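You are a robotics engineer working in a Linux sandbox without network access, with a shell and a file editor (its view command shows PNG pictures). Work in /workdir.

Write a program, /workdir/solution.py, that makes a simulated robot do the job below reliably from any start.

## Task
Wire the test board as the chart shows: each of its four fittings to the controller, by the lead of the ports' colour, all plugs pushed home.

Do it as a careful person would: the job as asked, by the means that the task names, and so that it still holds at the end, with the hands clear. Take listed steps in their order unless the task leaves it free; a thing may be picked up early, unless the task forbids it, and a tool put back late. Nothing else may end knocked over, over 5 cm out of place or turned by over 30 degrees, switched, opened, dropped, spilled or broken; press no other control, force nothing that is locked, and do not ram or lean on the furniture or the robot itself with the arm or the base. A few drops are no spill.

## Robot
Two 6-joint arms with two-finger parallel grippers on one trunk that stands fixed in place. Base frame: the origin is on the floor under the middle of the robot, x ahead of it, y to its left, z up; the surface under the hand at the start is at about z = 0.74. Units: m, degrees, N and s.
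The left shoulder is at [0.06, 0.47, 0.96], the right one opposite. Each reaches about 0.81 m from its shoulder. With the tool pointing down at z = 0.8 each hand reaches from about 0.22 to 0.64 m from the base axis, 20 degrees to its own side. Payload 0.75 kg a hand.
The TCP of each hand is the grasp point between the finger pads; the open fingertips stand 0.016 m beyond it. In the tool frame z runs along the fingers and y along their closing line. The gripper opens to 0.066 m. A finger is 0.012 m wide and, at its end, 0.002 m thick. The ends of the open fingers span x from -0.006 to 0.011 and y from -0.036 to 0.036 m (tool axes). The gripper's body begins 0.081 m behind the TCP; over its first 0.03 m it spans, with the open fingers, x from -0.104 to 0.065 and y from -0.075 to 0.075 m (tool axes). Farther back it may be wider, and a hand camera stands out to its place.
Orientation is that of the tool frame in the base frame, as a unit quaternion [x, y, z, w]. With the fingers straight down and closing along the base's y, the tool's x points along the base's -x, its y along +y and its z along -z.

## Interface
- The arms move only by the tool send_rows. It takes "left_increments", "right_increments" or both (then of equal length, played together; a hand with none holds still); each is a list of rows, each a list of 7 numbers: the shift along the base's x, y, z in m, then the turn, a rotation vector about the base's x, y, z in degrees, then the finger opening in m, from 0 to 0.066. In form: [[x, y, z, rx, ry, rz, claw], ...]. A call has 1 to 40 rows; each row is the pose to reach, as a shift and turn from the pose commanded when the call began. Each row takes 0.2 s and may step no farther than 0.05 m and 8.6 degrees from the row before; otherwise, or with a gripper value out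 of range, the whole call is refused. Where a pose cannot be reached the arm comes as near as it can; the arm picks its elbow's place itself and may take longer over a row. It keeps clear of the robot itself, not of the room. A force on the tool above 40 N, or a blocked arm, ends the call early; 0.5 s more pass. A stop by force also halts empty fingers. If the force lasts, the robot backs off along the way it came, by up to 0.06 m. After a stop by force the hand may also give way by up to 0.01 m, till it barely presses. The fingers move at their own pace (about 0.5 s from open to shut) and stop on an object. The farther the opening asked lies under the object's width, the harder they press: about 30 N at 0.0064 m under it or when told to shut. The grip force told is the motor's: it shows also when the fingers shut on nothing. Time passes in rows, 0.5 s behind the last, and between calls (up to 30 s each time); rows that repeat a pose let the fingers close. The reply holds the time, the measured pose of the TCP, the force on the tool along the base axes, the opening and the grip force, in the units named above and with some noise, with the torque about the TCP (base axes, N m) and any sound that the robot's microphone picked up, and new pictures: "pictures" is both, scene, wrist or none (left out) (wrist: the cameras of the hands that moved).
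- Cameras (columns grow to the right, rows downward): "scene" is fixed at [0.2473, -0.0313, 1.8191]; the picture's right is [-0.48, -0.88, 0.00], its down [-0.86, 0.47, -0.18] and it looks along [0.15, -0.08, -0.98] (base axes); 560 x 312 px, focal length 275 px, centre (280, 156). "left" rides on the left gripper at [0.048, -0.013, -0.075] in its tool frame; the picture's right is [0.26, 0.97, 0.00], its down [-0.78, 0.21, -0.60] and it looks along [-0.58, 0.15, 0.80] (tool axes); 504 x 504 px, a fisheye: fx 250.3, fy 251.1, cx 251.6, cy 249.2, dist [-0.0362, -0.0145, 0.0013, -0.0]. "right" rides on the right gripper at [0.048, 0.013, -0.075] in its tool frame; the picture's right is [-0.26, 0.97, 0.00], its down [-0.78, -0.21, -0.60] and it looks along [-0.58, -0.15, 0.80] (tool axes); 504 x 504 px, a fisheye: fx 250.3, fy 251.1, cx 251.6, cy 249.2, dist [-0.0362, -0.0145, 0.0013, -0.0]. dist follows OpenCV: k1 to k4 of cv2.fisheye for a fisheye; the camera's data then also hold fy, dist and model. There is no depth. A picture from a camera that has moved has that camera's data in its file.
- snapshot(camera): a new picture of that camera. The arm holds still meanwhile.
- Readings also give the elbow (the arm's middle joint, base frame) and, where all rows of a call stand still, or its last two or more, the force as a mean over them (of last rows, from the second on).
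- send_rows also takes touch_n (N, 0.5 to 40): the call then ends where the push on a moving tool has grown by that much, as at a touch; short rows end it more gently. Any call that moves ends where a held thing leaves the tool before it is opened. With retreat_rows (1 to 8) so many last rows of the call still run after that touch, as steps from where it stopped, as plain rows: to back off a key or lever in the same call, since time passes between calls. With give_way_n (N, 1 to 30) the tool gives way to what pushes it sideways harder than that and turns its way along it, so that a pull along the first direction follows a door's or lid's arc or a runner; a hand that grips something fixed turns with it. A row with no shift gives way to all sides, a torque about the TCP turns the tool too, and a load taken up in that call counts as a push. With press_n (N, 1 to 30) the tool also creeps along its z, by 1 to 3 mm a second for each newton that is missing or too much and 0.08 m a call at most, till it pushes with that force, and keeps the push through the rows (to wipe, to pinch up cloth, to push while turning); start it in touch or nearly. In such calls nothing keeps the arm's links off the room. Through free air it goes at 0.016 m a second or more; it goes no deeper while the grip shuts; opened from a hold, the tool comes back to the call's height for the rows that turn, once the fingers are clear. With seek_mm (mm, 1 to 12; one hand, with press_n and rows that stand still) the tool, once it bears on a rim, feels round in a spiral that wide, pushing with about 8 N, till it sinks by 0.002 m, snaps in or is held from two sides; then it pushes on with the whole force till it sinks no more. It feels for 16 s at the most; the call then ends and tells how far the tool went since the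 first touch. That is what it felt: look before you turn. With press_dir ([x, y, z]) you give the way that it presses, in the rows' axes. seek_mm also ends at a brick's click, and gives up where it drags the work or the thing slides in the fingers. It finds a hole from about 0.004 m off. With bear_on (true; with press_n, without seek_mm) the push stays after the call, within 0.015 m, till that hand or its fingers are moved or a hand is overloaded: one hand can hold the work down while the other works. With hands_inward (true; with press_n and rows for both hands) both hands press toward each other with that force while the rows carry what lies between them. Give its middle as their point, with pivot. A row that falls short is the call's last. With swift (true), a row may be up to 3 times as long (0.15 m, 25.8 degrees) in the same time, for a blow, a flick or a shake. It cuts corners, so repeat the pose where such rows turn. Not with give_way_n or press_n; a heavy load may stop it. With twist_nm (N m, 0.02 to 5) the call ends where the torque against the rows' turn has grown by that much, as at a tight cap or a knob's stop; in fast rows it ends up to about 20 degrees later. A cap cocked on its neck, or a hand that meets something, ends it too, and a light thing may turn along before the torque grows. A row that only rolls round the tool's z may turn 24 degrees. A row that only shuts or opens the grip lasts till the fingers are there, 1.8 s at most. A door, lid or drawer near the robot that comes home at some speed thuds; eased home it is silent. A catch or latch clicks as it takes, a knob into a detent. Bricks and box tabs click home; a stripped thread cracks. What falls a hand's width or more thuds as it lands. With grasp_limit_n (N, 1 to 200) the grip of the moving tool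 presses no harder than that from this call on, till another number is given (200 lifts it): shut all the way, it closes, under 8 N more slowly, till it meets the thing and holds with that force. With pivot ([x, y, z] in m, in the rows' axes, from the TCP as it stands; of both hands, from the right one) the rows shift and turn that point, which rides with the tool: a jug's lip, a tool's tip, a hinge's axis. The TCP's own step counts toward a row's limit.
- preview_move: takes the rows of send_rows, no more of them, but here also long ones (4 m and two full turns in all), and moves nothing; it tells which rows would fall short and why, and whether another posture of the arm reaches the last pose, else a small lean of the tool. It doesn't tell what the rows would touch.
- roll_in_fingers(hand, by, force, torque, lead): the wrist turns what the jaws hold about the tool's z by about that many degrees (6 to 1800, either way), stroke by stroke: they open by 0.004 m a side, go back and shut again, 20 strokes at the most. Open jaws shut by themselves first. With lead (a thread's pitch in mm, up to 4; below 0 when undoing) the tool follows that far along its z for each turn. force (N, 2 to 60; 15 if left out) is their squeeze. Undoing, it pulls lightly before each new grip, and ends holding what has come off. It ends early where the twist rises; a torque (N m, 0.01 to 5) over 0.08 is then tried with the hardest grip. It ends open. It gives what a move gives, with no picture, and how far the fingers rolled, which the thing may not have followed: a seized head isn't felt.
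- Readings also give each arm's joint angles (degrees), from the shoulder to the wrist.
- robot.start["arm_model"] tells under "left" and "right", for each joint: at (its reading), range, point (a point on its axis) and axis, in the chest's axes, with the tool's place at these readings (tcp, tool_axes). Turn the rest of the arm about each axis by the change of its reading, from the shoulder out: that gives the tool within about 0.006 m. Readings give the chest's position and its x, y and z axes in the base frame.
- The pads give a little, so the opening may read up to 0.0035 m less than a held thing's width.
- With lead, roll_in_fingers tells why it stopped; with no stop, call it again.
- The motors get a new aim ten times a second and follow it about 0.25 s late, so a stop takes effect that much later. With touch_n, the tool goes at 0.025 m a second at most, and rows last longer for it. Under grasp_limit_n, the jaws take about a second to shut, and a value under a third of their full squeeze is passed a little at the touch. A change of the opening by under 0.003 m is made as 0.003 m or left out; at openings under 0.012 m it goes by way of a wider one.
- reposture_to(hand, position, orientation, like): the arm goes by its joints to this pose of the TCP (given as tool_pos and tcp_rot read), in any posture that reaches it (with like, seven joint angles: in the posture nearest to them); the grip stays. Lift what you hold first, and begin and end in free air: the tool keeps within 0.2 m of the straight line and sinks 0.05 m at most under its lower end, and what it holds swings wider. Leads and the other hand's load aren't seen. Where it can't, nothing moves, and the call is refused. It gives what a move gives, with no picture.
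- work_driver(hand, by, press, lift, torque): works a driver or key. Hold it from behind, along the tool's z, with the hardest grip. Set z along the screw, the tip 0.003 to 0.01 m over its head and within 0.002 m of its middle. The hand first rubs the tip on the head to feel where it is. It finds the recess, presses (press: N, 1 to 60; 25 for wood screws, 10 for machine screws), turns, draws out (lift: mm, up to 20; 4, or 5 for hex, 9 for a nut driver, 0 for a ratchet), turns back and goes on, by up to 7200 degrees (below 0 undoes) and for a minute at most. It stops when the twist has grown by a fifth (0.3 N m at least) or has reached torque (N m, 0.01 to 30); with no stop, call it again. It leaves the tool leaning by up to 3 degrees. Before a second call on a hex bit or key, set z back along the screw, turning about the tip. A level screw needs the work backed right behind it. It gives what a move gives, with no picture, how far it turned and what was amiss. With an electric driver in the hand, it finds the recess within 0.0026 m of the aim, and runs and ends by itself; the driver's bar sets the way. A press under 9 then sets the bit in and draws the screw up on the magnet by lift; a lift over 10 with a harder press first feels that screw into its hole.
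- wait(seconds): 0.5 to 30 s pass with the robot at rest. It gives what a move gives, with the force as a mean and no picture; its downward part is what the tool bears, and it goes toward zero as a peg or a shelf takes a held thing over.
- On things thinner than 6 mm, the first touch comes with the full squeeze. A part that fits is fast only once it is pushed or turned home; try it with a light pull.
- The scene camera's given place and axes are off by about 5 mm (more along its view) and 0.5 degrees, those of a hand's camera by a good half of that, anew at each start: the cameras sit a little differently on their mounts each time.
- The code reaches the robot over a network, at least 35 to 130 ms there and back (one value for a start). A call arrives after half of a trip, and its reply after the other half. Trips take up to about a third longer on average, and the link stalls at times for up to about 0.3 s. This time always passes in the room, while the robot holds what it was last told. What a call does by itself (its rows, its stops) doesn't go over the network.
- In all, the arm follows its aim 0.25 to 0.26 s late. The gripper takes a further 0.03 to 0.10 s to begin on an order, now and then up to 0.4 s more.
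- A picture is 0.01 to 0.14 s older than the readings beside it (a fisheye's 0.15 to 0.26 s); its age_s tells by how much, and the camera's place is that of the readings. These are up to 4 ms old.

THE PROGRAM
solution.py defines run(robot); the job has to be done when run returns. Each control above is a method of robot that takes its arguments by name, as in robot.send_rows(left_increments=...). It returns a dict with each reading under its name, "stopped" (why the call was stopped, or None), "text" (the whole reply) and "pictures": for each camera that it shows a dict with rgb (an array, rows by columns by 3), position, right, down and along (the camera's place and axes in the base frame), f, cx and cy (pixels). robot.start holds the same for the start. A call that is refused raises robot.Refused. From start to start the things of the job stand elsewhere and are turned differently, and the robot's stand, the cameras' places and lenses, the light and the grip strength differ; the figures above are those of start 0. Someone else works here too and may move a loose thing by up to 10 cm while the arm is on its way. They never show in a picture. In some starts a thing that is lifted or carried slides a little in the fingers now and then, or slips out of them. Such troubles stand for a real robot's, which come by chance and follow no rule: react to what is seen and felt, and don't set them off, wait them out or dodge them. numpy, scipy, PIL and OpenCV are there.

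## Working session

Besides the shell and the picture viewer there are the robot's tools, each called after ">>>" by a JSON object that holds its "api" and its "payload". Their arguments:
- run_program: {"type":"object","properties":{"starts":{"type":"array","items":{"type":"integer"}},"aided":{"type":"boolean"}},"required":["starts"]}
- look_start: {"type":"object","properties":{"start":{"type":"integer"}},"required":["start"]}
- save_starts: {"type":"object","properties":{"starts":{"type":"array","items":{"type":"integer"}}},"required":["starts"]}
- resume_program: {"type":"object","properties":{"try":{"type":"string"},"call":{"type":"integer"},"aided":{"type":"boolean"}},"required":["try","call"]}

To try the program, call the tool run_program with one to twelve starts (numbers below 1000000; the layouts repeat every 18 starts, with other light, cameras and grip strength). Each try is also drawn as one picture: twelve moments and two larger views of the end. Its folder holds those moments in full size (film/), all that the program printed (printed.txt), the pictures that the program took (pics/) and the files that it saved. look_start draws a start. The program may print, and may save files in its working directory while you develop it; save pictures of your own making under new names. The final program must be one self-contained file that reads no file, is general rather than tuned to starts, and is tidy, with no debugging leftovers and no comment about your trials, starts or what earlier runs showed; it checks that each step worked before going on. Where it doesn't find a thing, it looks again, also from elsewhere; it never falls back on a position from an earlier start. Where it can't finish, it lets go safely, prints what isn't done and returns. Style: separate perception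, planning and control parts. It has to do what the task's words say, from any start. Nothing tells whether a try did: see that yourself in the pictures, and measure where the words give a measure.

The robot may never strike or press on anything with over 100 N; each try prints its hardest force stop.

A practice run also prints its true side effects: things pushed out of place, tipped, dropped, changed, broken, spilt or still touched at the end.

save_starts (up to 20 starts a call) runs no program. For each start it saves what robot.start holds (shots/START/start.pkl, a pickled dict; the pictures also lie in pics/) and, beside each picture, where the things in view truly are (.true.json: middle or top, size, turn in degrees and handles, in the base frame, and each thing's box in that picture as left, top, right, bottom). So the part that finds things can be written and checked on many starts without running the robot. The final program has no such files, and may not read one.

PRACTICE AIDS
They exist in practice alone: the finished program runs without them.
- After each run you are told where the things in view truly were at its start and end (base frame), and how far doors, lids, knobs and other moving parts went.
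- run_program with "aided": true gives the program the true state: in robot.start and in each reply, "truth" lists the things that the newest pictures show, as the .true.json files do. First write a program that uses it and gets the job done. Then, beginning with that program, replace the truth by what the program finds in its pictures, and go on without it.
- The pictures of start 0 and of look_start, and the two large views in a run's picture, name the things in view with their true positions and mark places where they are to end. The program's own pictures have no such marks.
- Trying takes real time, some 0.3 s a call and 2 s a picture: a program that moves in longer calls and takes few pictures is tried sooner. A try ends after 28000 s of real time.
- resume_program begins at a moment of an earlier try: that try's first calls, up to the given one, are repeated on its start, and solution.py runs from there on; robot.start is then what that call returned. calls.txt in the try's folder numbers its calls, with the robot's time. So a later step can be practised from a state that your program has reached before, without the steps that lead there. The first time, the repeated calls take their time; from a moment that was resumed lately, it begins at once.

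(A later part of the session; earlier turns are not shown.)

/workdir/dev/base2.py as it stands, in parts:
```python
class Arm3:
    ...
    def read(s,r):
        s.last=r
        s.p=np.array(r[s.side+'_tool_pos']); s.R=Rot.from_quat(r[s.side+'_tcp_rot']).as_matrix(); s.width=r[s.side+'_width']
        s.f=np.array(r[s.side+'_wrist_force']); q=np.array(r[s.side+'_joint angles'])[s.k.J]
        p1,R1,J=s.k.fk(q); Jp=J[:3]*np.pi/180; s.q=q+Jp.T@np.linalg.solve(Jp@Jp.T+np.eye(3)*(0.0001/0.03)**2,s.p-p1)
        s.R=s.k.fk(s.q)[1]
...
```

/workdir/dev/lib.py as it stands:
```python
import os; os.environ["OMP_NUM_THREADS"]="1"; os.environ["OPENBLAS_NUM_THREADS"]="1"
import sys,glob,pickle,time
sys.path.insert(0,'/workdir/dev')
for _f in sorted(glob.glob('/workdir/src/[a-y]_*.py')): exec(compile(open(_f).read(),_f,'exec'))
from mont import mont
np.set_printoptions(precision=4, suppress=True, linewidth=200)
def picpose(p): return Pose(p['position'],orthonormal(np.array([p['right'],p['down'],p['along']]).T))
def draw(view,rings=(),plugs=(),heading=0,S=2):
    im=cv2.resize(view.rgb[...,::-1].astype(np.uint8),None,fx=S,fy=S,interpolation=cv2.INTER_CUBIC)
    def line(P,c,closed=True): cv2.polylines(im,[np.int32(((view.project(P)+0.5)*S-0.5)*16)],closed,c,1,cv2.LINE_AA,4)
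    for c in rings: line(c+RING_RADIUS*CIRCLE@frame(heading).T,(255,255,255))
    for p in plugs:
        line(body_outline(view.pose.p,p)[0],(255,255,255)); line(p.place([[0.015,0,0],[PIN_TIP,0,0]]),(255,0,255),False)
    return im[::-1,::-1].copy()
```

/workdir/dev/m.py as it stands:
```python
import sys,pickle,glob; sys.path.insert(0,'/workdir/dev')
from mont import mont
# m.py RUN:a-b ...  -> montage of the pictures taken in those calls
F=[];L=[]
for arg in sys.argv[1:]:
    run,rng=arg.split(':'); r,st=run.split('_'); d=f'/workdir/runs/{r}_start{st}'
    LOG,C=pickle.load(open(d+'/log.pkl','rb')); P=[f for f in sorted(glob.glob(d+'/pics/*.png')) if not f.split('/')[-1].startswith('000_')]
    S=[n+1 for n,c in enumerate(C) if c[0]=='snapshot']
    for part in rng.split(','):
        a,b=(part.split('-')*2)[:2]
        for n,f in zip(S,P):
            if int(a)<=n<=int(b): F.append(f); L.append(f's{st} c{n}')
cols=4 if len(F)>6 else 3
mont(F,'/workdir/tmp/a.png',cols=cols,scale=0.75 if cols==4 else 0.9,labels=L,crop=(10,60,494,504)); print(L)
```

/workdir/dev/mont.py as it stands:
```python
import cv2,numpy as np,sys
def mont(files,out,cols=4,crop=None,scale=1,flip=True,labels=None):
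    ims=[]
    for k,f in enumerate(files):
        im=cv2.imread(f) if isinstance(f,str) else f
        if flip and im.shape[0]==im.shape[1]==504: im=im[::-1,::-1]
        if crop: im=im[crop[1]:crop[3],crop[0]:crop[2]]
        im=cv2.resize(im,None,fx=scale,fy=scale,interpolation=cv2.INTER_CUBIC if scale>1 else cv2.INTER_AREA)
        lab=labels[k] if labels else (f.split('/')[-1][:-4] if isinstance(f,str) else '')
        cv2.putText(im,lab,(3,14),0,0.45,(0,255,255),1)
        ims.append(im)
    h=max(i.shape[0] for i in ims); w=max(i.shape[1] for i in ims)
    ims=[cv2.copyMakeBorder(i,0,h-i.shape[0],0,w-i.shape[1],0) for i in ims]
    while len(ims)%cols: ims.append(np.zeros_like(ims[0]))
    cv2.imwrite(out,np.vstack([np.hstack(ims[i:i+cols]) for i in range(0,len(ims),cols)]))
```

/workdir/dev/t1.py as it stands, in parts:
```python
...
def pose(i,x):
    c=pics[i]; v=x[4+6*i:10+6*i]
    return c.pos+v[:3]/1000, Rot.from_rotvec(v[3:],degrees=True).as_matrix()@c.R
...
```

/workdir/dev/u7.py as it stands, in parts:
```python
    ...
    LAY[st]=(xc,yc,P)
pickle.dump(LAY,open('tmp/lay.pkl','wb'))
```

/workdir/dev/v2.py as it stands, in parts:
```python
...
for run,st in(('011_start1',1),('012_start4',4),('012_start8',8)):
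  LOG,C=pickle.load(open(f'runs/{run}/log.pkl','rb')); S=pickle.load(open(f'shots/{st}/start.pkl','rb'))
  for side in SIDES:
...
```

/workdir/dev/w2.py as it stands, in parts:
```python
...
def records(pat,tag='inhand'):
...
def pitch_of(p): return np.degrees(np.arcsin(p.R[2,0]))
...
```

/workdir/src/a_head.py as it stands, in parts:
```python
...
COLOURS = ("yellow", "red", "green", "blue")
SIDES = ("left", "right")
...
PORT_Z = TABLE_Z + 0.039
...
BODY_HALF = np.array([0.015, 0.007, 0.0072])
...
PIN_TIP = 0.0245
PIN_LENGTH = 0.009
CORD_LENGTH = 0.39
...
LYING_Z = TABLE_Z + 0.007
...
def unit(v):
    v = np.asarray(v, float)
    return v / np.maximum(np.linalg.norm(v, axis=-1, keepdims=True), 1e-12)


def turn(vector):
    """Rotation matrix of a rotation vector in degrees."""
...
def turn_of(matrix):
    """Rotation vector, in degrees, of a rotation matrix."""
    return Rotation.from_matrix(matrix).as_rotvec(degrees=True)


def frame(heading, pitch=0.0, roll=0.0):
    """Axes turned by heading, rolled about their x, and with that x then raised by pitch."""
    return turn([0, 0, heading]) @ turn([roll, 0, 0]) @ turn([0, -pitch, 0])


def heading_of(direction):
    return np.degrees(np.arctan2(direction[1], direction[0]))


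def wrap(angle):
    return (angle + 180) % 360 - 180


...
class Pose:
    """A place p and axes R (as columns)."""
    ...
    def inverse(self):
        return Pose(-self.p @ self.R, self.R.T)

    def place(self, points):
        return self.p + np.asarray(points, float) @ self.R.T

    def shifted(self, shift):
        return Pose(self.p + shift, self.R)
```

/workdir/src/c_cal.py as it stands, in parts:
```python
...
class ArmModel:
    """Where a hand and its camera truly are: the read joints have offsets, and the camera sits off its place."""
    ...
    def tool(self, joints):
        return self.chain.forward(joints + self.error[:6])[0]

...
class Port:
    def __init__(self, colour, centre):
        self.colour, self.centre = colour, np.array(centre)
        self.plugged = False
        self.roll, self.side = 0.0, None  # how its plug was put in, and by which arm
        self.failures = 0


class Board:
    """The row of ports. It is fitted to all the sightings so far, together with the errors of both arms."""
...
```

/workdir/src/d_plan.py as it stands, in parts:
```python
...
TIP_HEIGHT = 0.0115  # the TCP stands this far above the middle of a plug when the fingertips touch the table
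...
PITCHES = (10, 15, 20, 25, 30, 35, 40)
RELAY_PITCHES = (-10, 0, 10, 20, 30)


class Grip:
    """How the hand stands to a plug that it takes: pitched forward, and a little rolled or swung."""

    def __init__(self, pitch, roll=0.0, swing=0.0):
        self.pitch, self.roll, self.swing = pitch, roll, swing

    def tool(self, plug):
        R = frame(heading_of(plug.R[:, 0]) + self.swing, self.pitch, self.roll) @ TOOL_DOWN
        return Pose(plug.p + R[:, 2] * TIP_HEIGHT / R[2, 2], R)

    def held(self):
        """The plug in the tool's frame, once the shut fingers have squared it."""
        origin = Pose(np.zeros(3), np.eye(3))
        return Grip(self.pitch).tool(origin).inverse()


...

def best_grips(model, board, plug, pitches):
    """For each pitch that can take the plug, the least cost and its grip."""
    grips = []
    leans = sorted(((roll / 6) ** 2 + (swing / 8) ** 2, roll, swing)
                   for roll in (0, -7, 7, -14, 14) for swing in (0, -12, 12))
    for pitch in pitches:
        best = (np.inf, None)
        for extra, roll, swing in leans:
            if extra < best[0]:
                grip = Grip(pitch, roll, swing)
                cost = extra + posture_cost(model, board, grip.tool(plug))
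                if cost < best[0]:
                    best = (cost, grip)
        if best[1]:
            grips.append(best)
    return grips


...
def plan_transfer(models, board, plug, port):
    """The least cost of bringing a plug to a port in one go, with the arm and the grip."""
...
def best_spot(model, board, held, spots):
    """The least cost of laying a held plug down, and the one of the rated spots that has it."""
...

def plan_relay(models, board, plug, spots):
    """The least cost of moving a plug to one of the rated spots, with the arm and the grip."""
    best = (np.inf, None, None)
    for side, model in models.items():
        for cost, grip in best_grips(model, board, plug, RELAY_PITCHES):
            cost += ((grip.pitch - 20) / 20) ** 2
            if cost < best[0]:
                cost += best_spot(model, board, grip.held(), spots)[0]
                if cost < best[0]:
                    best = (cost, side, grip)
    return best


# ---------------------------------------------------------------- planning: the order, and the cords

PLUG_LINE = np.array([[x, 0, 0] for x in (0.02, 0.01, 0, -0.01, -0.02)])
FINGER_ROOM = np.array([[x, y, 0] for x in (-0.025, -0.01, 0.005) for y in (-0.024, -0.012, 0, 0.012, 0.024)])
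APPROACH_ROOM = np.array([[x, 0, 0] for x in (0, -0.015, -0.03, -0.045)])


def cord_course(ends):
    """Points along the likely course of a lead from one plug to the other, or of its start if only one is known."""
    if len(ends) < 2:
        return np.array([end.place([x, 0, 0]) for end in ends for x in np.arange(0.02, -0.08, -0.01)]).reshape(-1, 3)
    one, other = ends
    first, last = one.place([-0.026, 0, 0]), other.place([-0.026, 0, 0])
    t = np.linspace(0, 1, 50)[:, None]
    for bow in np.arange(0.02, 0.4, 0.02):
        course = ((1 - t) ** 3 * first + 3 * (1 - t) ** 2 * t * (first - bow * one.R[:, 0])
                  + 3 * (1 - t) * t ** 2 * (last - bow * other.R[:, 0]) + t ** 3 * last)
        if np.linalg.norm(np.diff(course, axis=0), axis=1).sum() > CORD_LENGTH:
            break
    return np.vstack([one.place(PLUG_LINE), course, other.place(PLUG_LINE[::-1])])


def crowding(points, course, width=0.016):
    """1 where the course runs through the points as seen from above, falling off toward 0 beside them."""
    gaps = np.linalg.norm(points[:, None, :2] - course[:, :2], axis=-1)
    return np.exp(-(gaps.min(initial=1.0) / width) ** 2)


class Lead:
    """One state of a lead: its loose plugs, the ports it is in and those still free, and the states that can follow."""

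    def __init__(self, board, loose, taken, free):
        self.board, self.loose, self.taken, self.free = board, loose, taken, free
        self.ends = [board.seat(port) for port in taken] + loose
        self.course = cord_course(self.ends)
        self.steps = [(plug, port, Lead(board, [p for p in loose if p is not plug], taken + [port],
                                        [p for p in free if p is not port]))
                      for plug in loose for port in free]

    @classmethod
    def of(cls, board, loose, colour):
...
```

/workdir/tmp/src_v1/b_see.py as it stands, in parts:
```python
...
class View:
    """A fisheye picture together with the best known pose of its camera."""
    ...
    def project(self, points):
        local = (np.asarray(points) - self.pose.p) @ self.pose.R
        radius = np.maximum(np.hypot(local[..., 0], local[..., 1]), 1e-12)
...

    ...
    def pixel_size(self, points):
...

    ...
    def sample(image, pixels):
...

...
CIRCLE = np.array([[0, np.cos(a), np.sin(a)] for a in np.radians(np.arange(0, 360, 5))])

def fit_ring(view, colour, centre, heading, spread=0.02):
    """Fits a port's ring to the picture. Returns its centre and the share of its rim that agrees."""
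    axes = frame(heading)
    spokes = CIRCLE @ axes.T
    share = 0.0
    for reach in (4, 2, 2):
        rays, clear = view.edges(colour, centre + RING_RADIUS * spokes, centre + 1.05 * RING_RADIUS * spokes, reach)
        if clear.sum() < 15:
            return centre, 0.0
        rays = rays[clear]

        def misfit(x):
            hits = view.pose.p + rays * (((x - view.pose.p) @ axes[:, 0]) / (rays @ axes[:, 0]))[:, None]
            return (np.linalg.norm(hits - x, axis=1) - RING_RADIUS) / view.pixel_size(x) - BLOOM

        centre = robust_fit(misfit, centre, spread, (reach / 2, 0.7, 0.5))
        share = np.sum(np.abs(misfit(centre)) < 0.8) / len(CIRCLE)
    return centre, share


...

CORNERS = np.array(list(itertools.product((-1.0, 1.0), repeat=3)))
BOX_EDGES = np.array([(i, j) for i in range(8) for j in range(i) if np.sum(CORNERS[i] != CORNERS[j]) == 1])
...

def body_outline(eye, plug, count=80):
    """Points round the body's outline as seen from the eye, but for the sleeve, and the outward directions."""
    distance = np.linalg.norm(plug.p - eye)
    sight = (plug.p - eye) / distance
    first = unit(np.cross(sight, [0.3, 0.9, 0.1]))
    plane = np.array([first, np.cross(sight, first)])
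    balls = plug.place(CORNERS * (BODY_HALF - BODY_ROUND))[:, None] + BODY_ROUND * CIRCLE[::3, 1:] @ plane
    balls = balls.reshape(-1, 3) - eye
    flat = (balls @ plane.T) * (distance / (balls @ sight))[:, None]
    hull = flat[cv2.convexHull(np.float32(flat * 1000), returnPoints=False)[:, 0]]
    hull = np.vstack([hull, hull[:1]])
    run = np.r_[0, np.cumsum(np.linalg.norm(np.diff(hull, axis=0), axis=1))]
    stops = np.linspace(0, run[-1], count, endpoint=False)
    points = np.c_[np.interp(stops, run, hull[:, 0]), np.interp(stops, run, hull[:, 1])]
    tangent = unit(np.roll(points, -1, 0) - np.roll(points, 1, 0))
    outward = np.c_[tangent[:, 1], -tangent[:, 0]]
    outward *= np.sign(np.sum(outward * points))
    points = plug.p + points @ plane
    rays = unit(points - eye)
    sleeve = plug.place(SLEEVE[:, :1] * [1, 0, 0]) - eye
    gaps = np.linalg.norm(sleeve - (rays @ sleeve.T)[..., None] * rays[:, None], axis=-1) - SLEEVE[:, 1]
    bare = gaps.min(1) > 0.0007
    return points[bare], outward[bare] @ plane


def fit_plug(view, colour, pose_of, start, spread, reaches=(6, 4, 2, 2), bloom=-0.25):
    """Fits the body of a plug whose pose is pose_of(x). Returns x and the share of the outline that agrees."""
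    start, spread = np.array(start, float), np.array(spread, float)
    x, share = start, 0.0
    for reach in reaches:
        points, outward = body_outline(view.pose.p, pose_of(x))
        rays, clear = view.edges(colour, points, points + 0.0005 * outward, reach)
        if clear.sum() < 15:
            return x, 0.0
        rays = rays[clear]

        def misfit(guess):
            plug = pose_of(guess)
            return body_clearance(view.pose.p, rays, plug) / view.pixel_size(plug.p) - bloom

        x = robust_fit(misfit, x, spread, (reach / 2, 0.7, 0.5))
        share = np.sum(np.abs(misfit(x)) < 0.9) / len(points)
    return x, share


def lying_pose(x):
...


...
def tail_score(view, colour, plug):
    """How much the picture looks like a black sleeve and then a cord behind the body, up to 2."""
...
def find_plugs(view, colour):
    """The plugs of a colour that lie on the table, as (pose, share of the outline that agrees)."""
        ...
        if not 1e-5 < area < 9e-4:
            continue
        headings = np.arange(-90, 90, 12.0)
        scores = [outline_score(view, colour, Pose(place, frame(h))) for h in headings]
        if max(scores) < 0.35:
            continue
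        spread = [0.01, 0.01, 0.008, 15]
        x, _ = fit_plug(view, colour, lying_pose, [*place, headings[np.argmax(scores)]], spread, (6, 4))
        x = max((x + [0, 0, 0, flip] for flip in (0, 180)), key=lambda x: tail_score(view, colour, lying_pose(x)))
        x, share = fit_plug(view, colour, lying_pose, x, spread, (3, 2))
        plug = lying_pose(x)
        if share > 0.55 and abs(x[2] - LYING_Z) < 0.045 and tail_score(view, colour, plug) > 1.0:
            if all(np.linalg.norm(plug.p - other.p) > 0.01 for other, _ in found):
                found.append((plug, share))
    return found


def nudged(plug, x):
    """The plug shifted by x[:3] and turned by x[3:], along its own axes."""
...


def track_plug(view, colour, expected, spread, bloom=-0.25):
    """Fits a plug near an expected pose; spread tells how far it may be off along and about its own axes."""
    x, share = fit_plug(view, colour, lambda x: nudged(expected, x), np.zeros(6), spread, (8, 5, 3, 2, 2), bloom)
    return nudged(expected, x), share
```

```bash
cd /workdir; cat > dev/w3.py <<'E'
from w2 import *
R=records('012,016'); V=[View(r['pic'],r['cam']) for r in R]
for bloom,L in ((0,.015),(0.4,.015),(0.8,.015),(-.25,.015),(0,.0155),(0.3,.0155)):
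    BODY_HALF[0]=L; E=[]
    for r,v in zip(R,V):
        p,s=track_plug(v,r['colour'],r['prior'],[.003,.0015,.003,.05,8,.05],bloom)
        E.append((pitch_of(p)-(r['t']['tilt']-90),s,*((r['prior'].inverse()@p).p*1000)))
    E=np.array(E); print(bloom,L,E.mean(0).round(2),E.std(0).round(2))
E
python3 dev/w3.py; python3 - <<'E'
import pickle,glob,numpy as np
np.set_printoptions(precision=1,suppress=True)
P=[];B=[]
for d in sorted(glob.glob('/workdir/runs/016*')):
    LOG,C=pickle.load(open(d+'/log.pkl','rb'))
    p=np.array([e['a'][0] for e in LOG if e['tag']=='push' and 'snap' in e['a'][1]]); b=np.array([e['a'][0] for e in LOG if e['tag']=='before'])
    print(d[-7:],'push mean',p.mean(0),'sd',p.std(0),'max',np.abs(p).max(0),'| before',b.mean(0),b.std(0))
E
```

```text
0 0.015 [ 1.97  0.88  1.03  0.47 -0.64] [1.55 0.09 1.77 1.01 0.95]
0.4 0.015 [ 2.87  0.85  2.88  0.5  -1.96] [1.59 0.1  1.81 1.13 0.99]
0.8 0.015 [ 3.89  0.85  4.94  0.53 -3.44] [1.66 0.1  1.9  1.34 1.06]
-0.25 0.015 [ 1.4   0.88 -0.21  0.45  0.27] [1.74 0.1  1.74 0.96 0.93]
0 0.0155 [ 1.02  0.88  1.59  0.47 -0.91] [3.99 0.1  1.79 1.03 1.09]
0.3 0.0155 [ 1.61  0.87  2.93  0.49 -1.88] [3.93 0.11 1.83 1.12 1.13]
_start0 push mean [10.4  0.2 -0.4] sd [0.8 0.3 0.3] max [12.   0.7  0.7] | before [-2.2  0.  -0.1] [0.4 0.5 0.5]
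_start2 push mean [10.5 -0.7 -0.7] sd [0.8 0.4 0.3] max [11.6  1.5  1.3] | before [-2.   0.   0.2] [0.3 0.6 0.5]
_start4 push mean [10.5 -0.1 -0.6] sd [0.9 0.9 0.6] max [12.3  1.2  2. ] | before [-2.  -0.3  0.1] [0.4 0.5 0.2]
_start7 push mean [ 9.9  0.6 -0.6] sd [1.3 0.3 0.6] max [12.1  1.2  1.4] | before [-2.2  0.1 -0.2] [0.3 0.5 0.3]
```

```bash
cd /workdir; python3 - <<'E'
s=open('src/b_see.py').read()
s=s.replace('''def fit_ring(view, colour, centre, heading, spread=0.02):
    """Fits a port's ring to the picture. Returns its centre and the share of its rim that agrees."""
    axes = frame(heading)
    spokes = CIRCLE @ axes.T
''','''def fit_ring(view, colour, centre, heading, spread=0.02, rim=CIRCLE):
    """Fits a port's ring to the picture. Returns its centre and the share of its rim that agrees."""
    axes = frame(heading)
    spokes = rim @ axes.T
''').replace("share = np.sum(np.abs(misfit(centre)) < 0.8) / len(CIRCLE)","share = np.sum(np.abs(misfit(centre)) < 0.8) / len(rim)")
s=s.replace('''def fit_plug(view, colour, pose_of, start, spread, reaches=(6, 4, 2, 2), bloom=-0.25):
    """Fits the body of a plug whose pose is pose_of(x). Returns x and the share of the outline that agrees."""
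''','''def fit_plug(view, colour, pose_of, start, spread, reaches, front=np.inf):
    """Fits a plug's body, whose pose is pose_of(x), up to its front. Returns x and the share of outline that agrees."""
''').replace('''        points, outward = body_outline(view.pose.p, pose_of(x))
        rays, clear =''','''        points, outward = body_outline(view.pose.p, pose_of(x), front=front)
        rays, clear =''').replace("view.pixel_size(plug.p) - bloom","view.pixel_size(plug.p) + FADE")
s=s.replace('''def body_outline(eye, plug, count=80):''','''def body_outline(eye, plug, count=80, front=np.inf):''').replace('''    bare = gaps.min(1) > 0.0007
''','''    lengthwise = unit(plug.R[:, 0] @ plane.T) @ plane
    bare = (gaps.min(1) > 0.0007) & ((points - plug.p) @ lengthwise < front)
''')
s=s.replace('''CORNERS = np.array(''','''FADE = 0.25  # pixels by which a plug's colour ends inside its outline
NOSE_UP = 1.4  # degrees by which shading makes a held plug look raised at its nose
CORNERS = np.array(''')
i=s.index('def track_plug')
s=s[:i]+'''def track_plug(view, colour, expected, spread, front=np.inf):
    """Fits a plug near an expected pose; spread tells how far it may be off along and about its own axes."""
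    x, share = fit_plug(view, colour, lambda x: nudged(expected, x), np.zeros(6), spread, (8, 5, 3, 2, 2), front)
    return nudged(expected, x), share


def track_held(view, colour, expected):
    """Fits a plug between the shut fingers, where it may have slid or pivoted."""
    plug, _ = track_plug(view, colour, expected, [0.003, 0.0015, 0.003, 0.05, 8, 0.05])
    pivot = turn_of(expected.R.T @ plug.R)[1] + NOSE_UP
    if abs(pivot) > 3.5:
        expected = Pose(plug.p, expected.R @ turn([0, pivot, 0]))
    return track_plug(view, colour, expected, [0.0015, 0.0015, 0.0015, 0.05, 0.05, 0.05])


def track_seated(view, colour, seat):
    """How far a plug stands out of its port, measured against the top of the ring, and the share that agrees."""
    axis, heading = seat.R[:, 0], heading_of(seat.R[:, 0])
    face = seat.place([PIN_TIP - PIN_LENGTH, 0, 0])
    centre, share = fit_ring(view, colour, face, heading, [0.0004, 0.003, 0.003], CIRCLE[CIRCLE[:, 2] > -0.1])
    if share > 0.5:
        seat = seat.shifted(centre - face)
    plug, agreeing = track_plug(view, colour, seat, [0.003, 0.0005, 0.0001, 4, 0.05, 1], front=0.003)
    return (seat.p - plug.p) @ axis, agreeing, share


def cord_over(view, colour, plug):
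    """Whether another lead's cord lies across a plug's body in the picture."""
    pixels = view.project(plug.place([[x, y, 0.004] for x in np.linspace(-0.012, 0.012, 13)
                                      for y in np.linspace(-0.004, 0.004, 5)]))
    return any(view.sample(view.masks[other], pixels).mean() > 0.1 for other in COLOURS if other != colour)
'''
open('src/b_see.py','w').write(s)
E
cat > dev/w4.py <<'E'
from w2 import *
for d in sorted(glob.glob('runs/'+sys.argv[1]+'*')):
    LOG,C=pickle.load(open(d+'/log.pkl','rb')); out=[]
    for e in LOG:
        if e['tag']=='check' and e['n']<410:
            v=View(e['pic'],Pose(*e['cam'])); o,s,r=track_seated(v,e['a'][0],Pose(*e['prior']))
            out.append('%d%s:%.1f/%.1f/%.1f'%(e['n'],e['a'][0][0],o*1000,s,r))
    print(d[-7:],' '.join(out))
R=records(sys.argv[1]); E=[]
for r in R:
    v=View(r['pic'],r['cam']); p,s=track_held(v,r['colour'],r['prior']); E.append(pitch_of(p)-(r['t']['tilt']-90))
    if cord_over(v,r['colour'],p) or abs(E[-1])>3: print(r['run'],r['n'],cord_over(v,r['colour'],p),round(E[-1],1),r['t']['tilt']-90,round(s,2))
print(np.mean(E),np.std(E))
E
python3 dev/w4.py 016
```

```text
_start0 135b:0.4/1.0/1.0 174b:0.7/1.0/1.0 209r:0.6/1.0/1.0 242y:0.9/1.0/1.0 274y:0.9/1.0/1.0 308r:1.4/0.9/1.0 344g:1.6/1.0/1.0 392g:0.3/1.0/1.0 395r:1.2/1.0/1.0 397y:1.0/0.9/1.0 399y:1.1/1.0/1.0 401r:1.3/1.0/1.0 403y:1.3/0.9/1.0 405y:1.1/1.0/1.0 407r:1.8/1.0/1.0 409y:1.1/1.0/1.0
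_start2 55b:0.1/1.0/1.0 92b:3.7/0.8/1.0 126g:0.8/0.9/1.0 159r:0.1/1.0/1.0 193y:-0.1/1.0/1.0 225y:-0.0/1.0/1.0 259r:1.0/1.0/1.0
_start4 55b:0.2/1.0/1.0 87b:0.3/0.9/1.0 122g:0.2/1.0/1.0 157r:0.4/1.0/1.0 191y:1.0/1.0/1.0 225y:0.9/1.0/1.0 242y:8.7/0.6/1.0 244y:1.2/0.9/1.0 246r:0.4/1.0/1.0 249g:0.6/0.8/0.9 251b:0.6/1.0/1.0 253b:0.4/1.0/1.0 290r:4.4/0.7/1.0 326g:4.8/0.7/1.0 329r:0.7/0.9/1.0 331y:1.5/0.9/1.0 333y:1.0/0.9/1.0 335r:0.8/0.9/0.9 338g:1.0/0.8/1.0 340b:4.1/1.0/1.0 342b:0.3/1.0/0.9 344g:6.7/0.6/0.9
_start7 54y:0.2/1.0/1.0 89b:0.4/1.0/1.0 122g:0.8/1.0/1.0 156r:1.0/1.0/1.0 202y:0.5/1.0/1.0 241r:0.5/1.0/1.0 274b:1.6/1.0/1.0 310g:0.4/1.0/1.0 313r:1.2/1.0/1.0 315y:0.9/0.9/1.0 317y:0.5/0.9/1.0 319r:2.0/1.0/1.0 321g:0.9/1.0/0.9 325r:1.3/1.0/1.0 327y:1.2/0.9/1.0 329y:0.3/0.9/1.0 331r:2.1/0.9/1.0 333g:0.5/0.9/1.0 337r:1.2/1.0/1.0 339y:1.0/0.9/1.0 341y:0.2/1.0/1.0 343r:2.1/1.0/1.0 345g:0.5/1.0/1.0 349r:1.1/1.0/1.0 351y:1.2/1.0/1.0 353y:0.3/0.9/1.0 355r:1.7/1.0/1.0 357g:0.5/0.9/1.0 361r:1.0/1.0/1.0 363y:1.1/0.9/1.0 365y:0.2/0.9/1.0 367r:1.5/0.9/1.0 369g:0.8/0.9/1.0 373r:1.3/1.0/1.0 375y:1.0/0.9/1.0 377y:0.3/0.9/1.0 379r:2.1/1.0/1.0 381g:0.7/1.0/1.0 385r:1.0/1.0/1.0 387y:1.1/0.9/1.0 389y:0.6/1.0/1.0 391r:2.1/1.0/1.0 393g:0.3/1.0/1.0 397r:1.2/1.0/1.0 399y:1.5/1.0/1.0 401y:0.5/0.9/1.0 403r:1.7/1.0/1.0 405g:0.4/1.0/1.0 409r:0.9/1.0/1.0
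016_start0 79 False 3.2 15 0.99
016_start4 97 False 3.5 1 0.85
016_start7 257 False -3.7 4 0.8
016_start7 285 True 0.1 0 0.55
016_start7 290 True 0.5 -1 0.58
-0.5539978482180591 1.4598812811017128
```

```bash
cd /workdir; cat > dev/w5.py <<'E'
from w2 import *
LOG,C=pickle.load(open('runs/016_start2/log.pkl','rb'))
for e in LOG:
    if e['tag']=='check':
        v=View(e['pic'],Pose(*e['cam'])); print(e['n'],[(p.p.round(3),round(heading_of(p.R[:,0])),round(s,2)) for p,s in find_plugs(v,'green')])
E
python3 dev/w5.py; python3 dev/m.py 016_2:92,126,129,159,162,193
```

```text
55 [(array([ 0.489, -0.037,  0.747]), 6, np.float64(1.0)), (array([ 0.495, -0.097,  0.749]), 6, np.float64(1.0)), (array([ 0.582, -0.458,  0.715]), 107, np.float64(0.94))]
92 []
126 [(array([ 0.497, -0.097,  0.747]), 8, np.float64(1.0)), (array([ 0.578, -0.456,  0.727]), 108, np.float64(0.94))]
159 [(array([ 0.496, -0.094,  0.749]), 11, np.float64(0.64)), (array([ 0.525, -0.071,  0.785]), -3, np.float64(0.75))]
193 [(array([ 0.495, -0.096,  0.746]), -170, np.float64(0.94)), (array([ 0.523, -0.068,  0.786]), -1, np.float64(0.79))]
225 []
259 []
['s2 c92', 's2 c126', 's2 c159', 's2 c162', 's2 c193']
```

View /workdir/tmp/a.png

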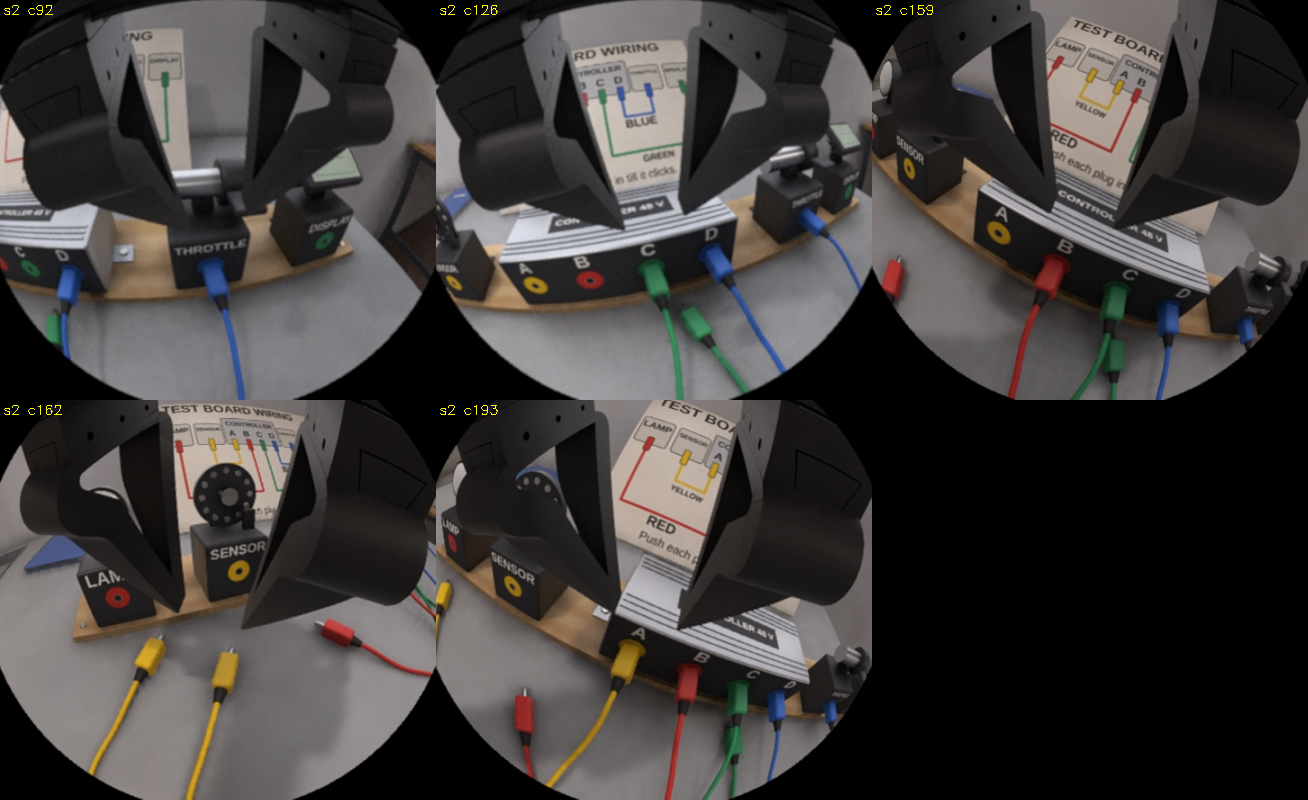

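```bash
cd /workdir; python3 - <<'E'
s=open('src/b_see.py').read()
s=s.replace('''        x = max((x + [0, 0, 0, flip] for flip in (0, 180)), key=lambda x: tail_score(view, colour, lying_pose(x)))
''','''        ends = [lying_pose(x + [0, 0, 0, flip]) for flip in (0, 180)]
        x[3] += 180 * np.argmax([tail_score(view, colour, end) + 0.2 * end.R[0, 0] for end in ends])
''')
s=s.replace('''def track_plug(view, colour, expected, spread, front=np.inf):''','''def track_plug(view, colour, expected, spread, reaches=(8, 5, 3, 2, 2), front=np.inf):''').replace("spread, (8, 5, 3, 2, 2), front)","spread, reaches, front)")
s=s.replace('''    plug, agreeing = track_plug(view, colour, seat, [0.003, 0.0005, 0.0001, 4, 0.05, 1], front=0.003)
    return (seat.p - plug.p) @ axis, agreeing, share
''','''    fits = [track_plug(view, colour, seat.shifted(-out * axis), [0.002, 0.0005, 0.0001, 4, 0.05, 1], (3, 2, 2), 0.003)
            for out in (0.0005, 0.0035, 0.0065)]
    plug, share = max(fits, key=lambda fit: fit[1])
    return (seat.p - plug.p) @ axis, share
''')
open('src/b_see.py','w').write(s)

s=open('src/c_cal.py').read()
s=s.replace('''        self.roll, self.side = 0.0, None  # how its plug was put in, and by which arm
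''','''        self.side, self.joints, self.roll = None, None, 0.0  # the arm, its joints and the plug's roll as it went in
        self.standout = 0.0  # how far the plug looked to stand out when it had just snapped in
''')
open('src/c_cal.py','w').write(s)

s=open('src/d_plan.py').read()
s=s.replace('''RELAY_PITCHES = (-10, 0, 10, 20, 30)
''','''RELAY_PITCHES = (-10, 0, 10, 20, 30, 40)
TAIL = 0.037  # this far behind its middle, a plug can be taken by its cord
''')
s=s.replace('''and a little rolled or swung."""

    def __init__(self, pitch, roll=0.0, swing=0.0):
        self.pitch, self.roll, self.swing = pitch, roll, swing
''','''a little rolled or swung, and how far back."""

    def __init__(self, pitch, roll=0.0, swing=0.0, back=0.0):
        self.pitch, self.roll, self.swing, self.back = pitch, roll, swing, back
''').replace("return Pose(plug.p + R[:, 2] * TIP_HEIGHT / R[2, 2], R)","return Pose(plug.place([-self.back, 0, 0]) + R[:, 2] * TIP_HEIGHT / R[2, 2], R)").replace("Grip(self.pitch).tool(origin)","Grip(self.pitch, back=self.back).tool(origin)")
s=s.replace("def best_grips(model, board, plug, pitches):","def best_grips(model, board, plug, pitches, back=0.0):").replace("grip = Grip(pitch, roll, swing)","grip = Grip(pitch, roll, swing, back)")
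s=s.replace('''def plan_relay(models, board, plug, spots):
    """The least cost of moving a plug to one of the rated spots, with the arm and the grip."""
    best = (np.inf, None, None)
    for side, model in models.items():
        for cost, grip in best_grips(model, board, plug, RELAY_PITCHES):
            cost += ((grip.pitch - 20) / 20) ** 2
''','''def plan_relay(models, board, leads, plug, spots):
    """The least cost of moving a plug to one of the rated spots, with the arm and the grip."""
    best = (np.inf, None, None)
    for (side, model), back in itertools.product(models.items(), (0.0, TAIL)):
        hindrance = 1.5 * bool(back) + sum(lead.cover(plug, back) for lead in leads)
        for cost, grip in best_grips(model, board, plug, RELAY_PITCHES, back):
            cost += hindrance + ((grip.pitch - 25) / 20) ** 2
''')
s=s[:s.index('# ---------------------------------------------------------------- planning: the order')]+'''# ---------------------------------------------------------------- planning: the order, and the cords

PLUG_LINE = np.array([[x, 0, 0] for x in (0.02, 0.01, 0, -0.01, -0.02)])
STIFF_LINE = np.array([[x, 0, 0] for x in np.arange(0.015, -0.06, -0.008)])  # a touch here levers a plug out
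FINGER_TIPS = np.array([[x, y, 0] for x in (-0.025, -0.01, 0.005) for y in np.linspace(-0.018, 0.018, 5)])
FINGER_BACKS = np.array([[x, y, 0] for x in (-0.03, -0.018, -0.006) for y in np.linspace(-0.034, 0.034, 9)])
COVERED = 1.5  # from this cover on, a plug is not to be taken where it lies


def cord_course(ends):
    """Points along the likely course of a lead from one plug to the other, or of its start if only one is known."""
    if len(ends) < 2:
        return np.array([end.place([x, 0, 0]) for end in ends for x in np.arange(0.02, -0.1, -0.01)]).reshape(-1, 3)
    one, other = ends
    first, last = one.place([-0.026, 0, 0]), other.place([-0.026, 0, 0])
    t, bows = np.linspace(0, 1, 50)[:, None], np.arange(0.02, 0.4, 0.02)[:, None, None]
    courses = ((1 - t) ** 3 * first + 3 * (1 - t) ** 2 * t * (first - bows * one.R[:, 0])
               + 3 * (1 - t) * t ** 2 * (last - bows * other.R[:, 0]) + t ** 3 * last)
    lengths = np.linalg.norm(np.diff(courses, axis=1), axis=2).sum(1)
    return np.vstack([one.place(PLUG_LINE), courses[np.argmin(np.abs(lengths - CORD_LENGTH))], other.place(PLUG_LINE[::-1])])


def crowding(points, course, width=0.016):
    """1 where the course runs through the points as seen from above, falling off toward 0 beside them."""
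    gaps = np.linalg.norm(points[:, None, :2] - course[:, :2], axis=-1)
    return np.exp(-(gaps.min(initial=1.0) / width) ** 2)


def twist(board, plug, other, port, other_port):
    """Up to 1 where a plug does not keep to the same side of the lead's other plug as its port to the other's."""
    sideways = frame(board.heading)[:, 1]
    apart = (plug.p - other.p) @ sideways * np.sign((port.centre - other_port.centre) @ sideways)
    return np.clip((0.04 - apart) / 0.04, 0, 1)


class Lead:
    """One state of a lead: its loose plugs, the ports it is in and those still free, each from left to right."""

    def __init__(self, board, loose, taken, free):
        self.board, self.loose, self.taken, self.free = board, loose, taken, free
        self.ends = [board.seat(port) for port in taken] + loose
        self.course = cord_course(self.ends)
        self.stiff = np.array([board.seat(port).place(STIFF_LINE) for port in taken]).reshape(-1, 3)
        self.steps = {(plug, port): Lead(board, [p for p in loose if p is not plug], taken + [port],
                                         [p for p in free if p is not port])
                      for plug in loose for port in free}

    @classmethod
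    def of(cls, board, loose, colour):
        ports = [port for port in board.ports if port.colour == colour]
        return cls(board, sorted(loose[colour], key=lambda plug: -plug.p[1]),
                   [port for port in ports if port.plugged], [port for port in ports if not port.plugged])

    def port_for(self, plug):
        if len(self.loose) == len(self.free):
            return self.free[self.loose.index(plug)]
        return min(self.free, key=lambda port: np.linalg.norm(port.centre - plug.p))

    def spans(self, port=None):
        """Whether the lead is in at both ends with that port, or with any, between them."""
        return len(self.taken) == 2 and any(np.prod([end.centre[1] - other.centre[1] for end in self.taken]) < 0
                                            for other in ([port] if port else self.board.ports))

    def cover(self, plug, back=0.0):
        """How much this lead is in the way of fingers that take a lying plug, its own or another's."""
        tips, backs = (plug.place(room - [back, 0, 0]) for room in (FINGER_TIPS, FINGER_BACKS))
        if not self.taken:
            return 0.0 if plug in self.ends else 0.5 * crowding(tips, self.course)
        course = self.course[:len(self.course) // 2] if plug in self.ends else self.course
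        return 3 * max(crowding(tips, course), 1.5 * crowding(backs, self.stiff, 0.01))

    @functools.cache
    def hindrance(self, plug, port):
        """How much this lead hinders bringing a plug, its own or another's, to a port."""
        seat = self.board.seat(port)
        cost = self.cover(plug)
        if plug not in self.ends:
            crossing = bool(self.taken) * crowding(seat.place(STIFF_LINE), self.course)
            return cost + 8 * self.spans(port) + self.spans() + crossing
        if len(self.loose) == 2:
            after = self.steps[plug, port]
            cost += 10 * (port is not self.port_for(plug)) + (np.linalg.norm(seat.p - after.loose[0].p) / 0.24) ** 4
            cost += 4 * twist(self.board, seat, after.loose[0], port, after.free[0])
        return cost


def rank_transfers(leads):
    """The (cost, plug, port) that may come next, by the cost of the best whole order that begins with them."""

    def options(states):
        for i, lead in enumerate(states):
            for (plug, port), after in lead.steps.items():
                cost = sum(other.hindrance(plug, port) for other in states)
                yield cost + least(states[:i] + (after,) + states[i + 1:]), plug, port

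    @functools.cache
    def least(states):
        return min((option[0] for option in options(states)), default=0.0)

    return sorted(options(tuple(leads)), key=lambda option: option[0] + 2 * option[2].failures)


def rate_spots(board, leads, plug, port):
    """Places to move a plug to that is meant for a port, as (cost, pose): in the open now, and for long."""
    own = leads[COLOURS.index(port.colour)]
    others = [lead for lead in leads if lead is not own]
    partner = [end for end in own.ends if end is not plug][:1]
    other_port = [p for p in own.taken + own.free if p is not port][:1]
    lying = [p for lead in leads for p in lead.loose if p is not plug]
    finished = [Lead(board, [], lead.taken + lead.free, []) for lead in others]
    future = [lead for lead in finished if not lead.spans()] + [Lead(board, [], other_port, [])]
    turned = abs(wrap(heading_of(plug.R[:, 0]) - board.heading)) > 80
    spots = []
    for gap, aside, heading in itertools.product((0.065, 0.085, 0.11, 0.14), np.arange(-0.3, 0.301, 0.0125),
                                                 (0, -45, 45) if turned else (0,)):
        spot = Pose([*(port.centre + frame(board.heading) @ [-gap, aside, 0])[:2], LYING_Z], frame(board.heading + heading))
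        cost = (aside / 0.25) ** 2 + (np.linalg.norm(spot.p - plug.p) / 0.2) ** 2 + ((gap - 0.08) / 0.06) ** 2
        cost += (heading / 25) ** 2 + sum((np.linalg.norm(spot.p - end.p) / 0.26) ** 6 for end in partner)
        cost += sum(3 * twist(board, spot, end, port, p) for end, p in zip(partner, other_port))
        if cost < 10:
            course = cord_course([spot] + partner)
            cost += sum(2 * lead.cover(spot) for lead in others) + sum(0.7 * lead.cover(spot) for lead in future)
            cost += 1.3 * future[-1].cover(spot) * bool(own.taken)
            cost += sum(6 * crowding(spot.place(FINGER_TIPS), p.place(PLUG_LINE))
                        + 2 * crowding(p.place(FINGER_TIPS), course) for p in lying)
            spots.append((cost, spot))
    return sorted(spots, key=lambda rated: rated[0])


class Move:
    """One taking of a plug: to its port or, if spots are given, to the best of them."""

    def __init__(self, plug, port, cost, side, grip, spots=None):
        self.plug, self.port, self.cost, self.side, self.grip, self.spots = plug, port, cost, side, grip, spots


def next_move(models, board, leads, may_relay):
    """The best next move, or None. A plug that is out of reach, covered or about to be is moved aside first."""

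    def relay(plug, port, states):
        """The move to a spot that is free with the leads in those states; None if there is no such."""
        spots = rate_spots(board, states, plug, port)
        move = Move(plug, port, *plan_relay(models, board, leads, plug, spots), spots)
        return move if move.side else None

    def cover(plug, states):
        return sum(lead.cover(plug) for lead in states)

    def frees(move, states):
        """Whether a relay brings its plug into the open."""
        spot = best_spot(models[move.side], board, move.grip.held(), move.spots)[1]
        return cover(spot, [lead for lead in states if move.plug not in lead.ends]) < COVERED

    for order, plug, port in rank_transfers(leads):
        move = Move(plug, port, *plan_transfer(models, board, plug, port))
        awkward, covered = move.cost > 12, cover(plug, leads) > COVERED
        if not move.side or may_relay(port.colour) and (awkward or covered):
            aside = relay(plug, port, leads)
            if aside and (aside.cost < move.cost - 5 or covered and aside.grip.back and frees(aside, leads)):
                return aside
        if not move.side:
            continue
        after = [lead.steps.get((plug, port), lead) for lead in leads]
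        for colour, lead in zip(COLOURS, after):
            for other in lead.loose:
                if may_relay(colour) and cover(other, leads) < COVERED < cover(other, after):
                    aside = relay(other, lead.port_for(other), after)
                    if aside and aside.cost < 12 and frees(aside, after):
                        return aside
        return move
    return None

'''
open('src/d_plan.py','w').write(s)
E
cat > dev/w1.py <<'E'
from lib import *
LAY=pickle.load(open('tmp/lay.pkl','rb'))
OFF=np.array([.30,.19,.075,.025,-.025,-.075,-.19,-.30]); CO=['red','yellow','yellow','red','green','blue','blue','green']
KN={0:(.545,-.04),1:(.545,.06),2:(.545,-.04),4:(.495,.01),5:(.495,-.09),7:(.495,.11),9:(.495,.06),15:(.545,.06),17:(.545,.06)}
for st,(xc,yc) in KN.items():
    S=pickle.load(open(f'shots/{st}/start.pkl','rb')); models={s:ArmModel(S,s) for s in SIDES}; b=Board(models)
    b.ports=[Port(c,[xc,yc+o,PORT_Z]) for c,o in zip(CO,OFF)]
    loose={c:[Pose(t['centre'],frame(t['yaw']+90)) for t in LAY[st][2] if t['name'].startswith(c)] for c in COLOURS}
    out=[];t0=time.time(); cnt=dict.fromkeys(COLOURS,0)
    while any(loose.values()):
        leads=[Lead.of(b,loose,c) for c in COLOURS]; m=next_move(models,b,leads,lambda c:cnt[c]<3); col=m.port.colour
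        cov=sum(l.cover(m.plug) for l in leads); loose[col].remove(m.plug)
        if m.spots:
            c,sp=best_spot(models[m.side],b,m.grip.held(),m.spots); loose[col].append(sp); cnt[col]+=1
            out.append('[%s %d,%d>%d,%d c%.1f%s]'%(col[0],b.gap(m.plug.p)*1000,(m.plug.p[1]-yc)*1000,b.gap(sp.p)*1000,(sp.p[1]-yc)*1000,m.cost,' T' if m.grip.back else ''))
        else: m.port.plugged=True; out.append('%s%d%s'%(col[0],b.ports.index(m.port),'(%.1f)'%cov if cov>0.7 else ''))
    print(st,' '.join(out),'%.1fs'%(time.time()-t0))
E
python3 dev/w1.py; sed -i 's/o,s,r=track_seated/r=0;o,s=track_seated/; s/<410/<346/' dev/w4.py; python3 dev/w4.py 016 | head -4
```

```text
0 r3 y2(1.0) y1 g4 [g 128,-121>85,-137 c0.7] b5(1.3) b6 r0 g7 4.7s
1 [r 73,72>85,125 c4.3] y2 y1 r3 g7 b5 b6 r0 g4 4.3s
2 [b 34,-267>85,-152 c7.7] g7 b5 b6 g4 r3 [r 96,126>85,237 c2.3] y2(3.0) y1 r0 10.5s
4 [g 76,18>109,-24 c5.1] g7 b5 r3 y2 y1 b6 r0 g4 5.5s
5 r0 y2 y1 r3 g4 b5 [g 54,-147>85,-124 c3.5] b6 g7 4.5s
7 [r 88,93>65,137 c4.9 T] r3 g4 b5 b6 y2 y1 r0 g7 7.0s
9 y1 y2 [r 75,5>85,125 c1.7] r3 b5 g7 b6 r0 g4(0.8) 4.4s
15 [r 89,78>85,125 c5.1] y2 y1 [g 141,0>85,-24 c2.8] r3 g4 [g 136,-80>85,-137 c1.2] b5(3.0) b6 r0 g7 10.6s
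17 g4 [g 66,-120>85,-137 c1.0] b5 r0 y2 y1 b6 g7 r3 5.7s
_start0 135b:0.5/1.0/0.0 174b:0.8/1.0/0.0 209r:0.6/1.0/0.0 242y:0.9/1.0/0.0 274y:0.9/1.0/0.0 308r:1.4/0.9/0.0 344g:1.5/1.0/0.0
_start2 55b:0.1/1.0/0.0 92b:2.5/0.9/0.0 126g:1.0/1.0/0.0 159r:0.1/1.0/0.0 193y:-0.0/1.0/0.0 225y:-0.0/1.0/0.0 259r:0.9/1.0/0.0
_start4 55b:0.2/1.0/0.0 87b:0.3/0.9/0.0 122g:0.4/1.0/0.0 157r:0.4/1.0/0.0 191y:1.0/1.0/0.0 225y:1.0/1.0/0.0 242y:6.5/0.8/0.0 244y:1.3/0.9/0.0 246r:0.5/1.0/0.0 249g:0.7/0.8/0.0 251b:0.7/1.0/0.0 253b:0.6/1.0/0.0 290r:3.5/0.9/0.0 326g:1.1/0.9/0.0 329r:0.8/0.9/0.0 331y:1.6/0.9/0.0 333y:1.2/0.9/0.0 335r:0.8/0.9/0.0 338g:1.1/0.8/0.0 340b:4.0/1.0/0.0 342b:0.5/1.0/0.0 344g:5.6/0.6/0.0
_start7 54y:0.2/1.0/0.0 89b:0.5/1.0/0.0 122g:0.7/1.0/0.0 156r:1.0/1.0/0.0 202y:0.6/1.0/0.0 241r:0.6/1.0/0.0 274b:1.6/1.0/0.0 310g:0.4/0.9/0.0 313r:1.2/1.0/0.0 315y:1.2/0.9/0.0 317y:0.5/0.9/0.0 319r:2.0/1.0/0.0 321g:1.0/1.0/0.0 325r:1.3/1.0/0.0 327y:1.3/0.9/0.0 329y:0.4/0.9/0.0 331r:2.1/0.9/0.0 333g:0.6/0.9/0.0 337r:1.3/1.0/0.0 339y:1.0/0.9/0.0 341y:0.2/0.9/0.0 343r:2.1/1.0/0.0 345g:0.5/1.0/0.0
```

```bash
cd /workdir; cat > dev/w6.py <<'E'
from w2 import *
ims=[];L=[]
for st,ns in ((4,(242,290,344,340,342)),(2,(92,)),(7,(319,313))):
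    LOG,C=pickle.load(open(f'runs/016_start{st}/log.pkl','rb'))
    for e in LOG:
        if e['tag']=='check' and e['n'] in ns:
            v=View(e['pic'],Pose(*e['cam'])); seat=Pose(*e['prior']); o,s=track_seated(v,e['a'][0],seat)
            im=draw(v,[seat.place([.0155,0,0])],[seat],S=4); c=(504-v.project(seat.p))*4; x,y=int(c[0]),int(c[1])
            ims.append(im[y-150:y+170,x-150:x+150].copy()); L.append('%d %d %.1f'%(st,e['n'],o*1000))
mont(ims,'tmp/a.png',cols=4,labels=L,flip=False)
E
python3 dev/w6.py
```

```text
(no output)
```

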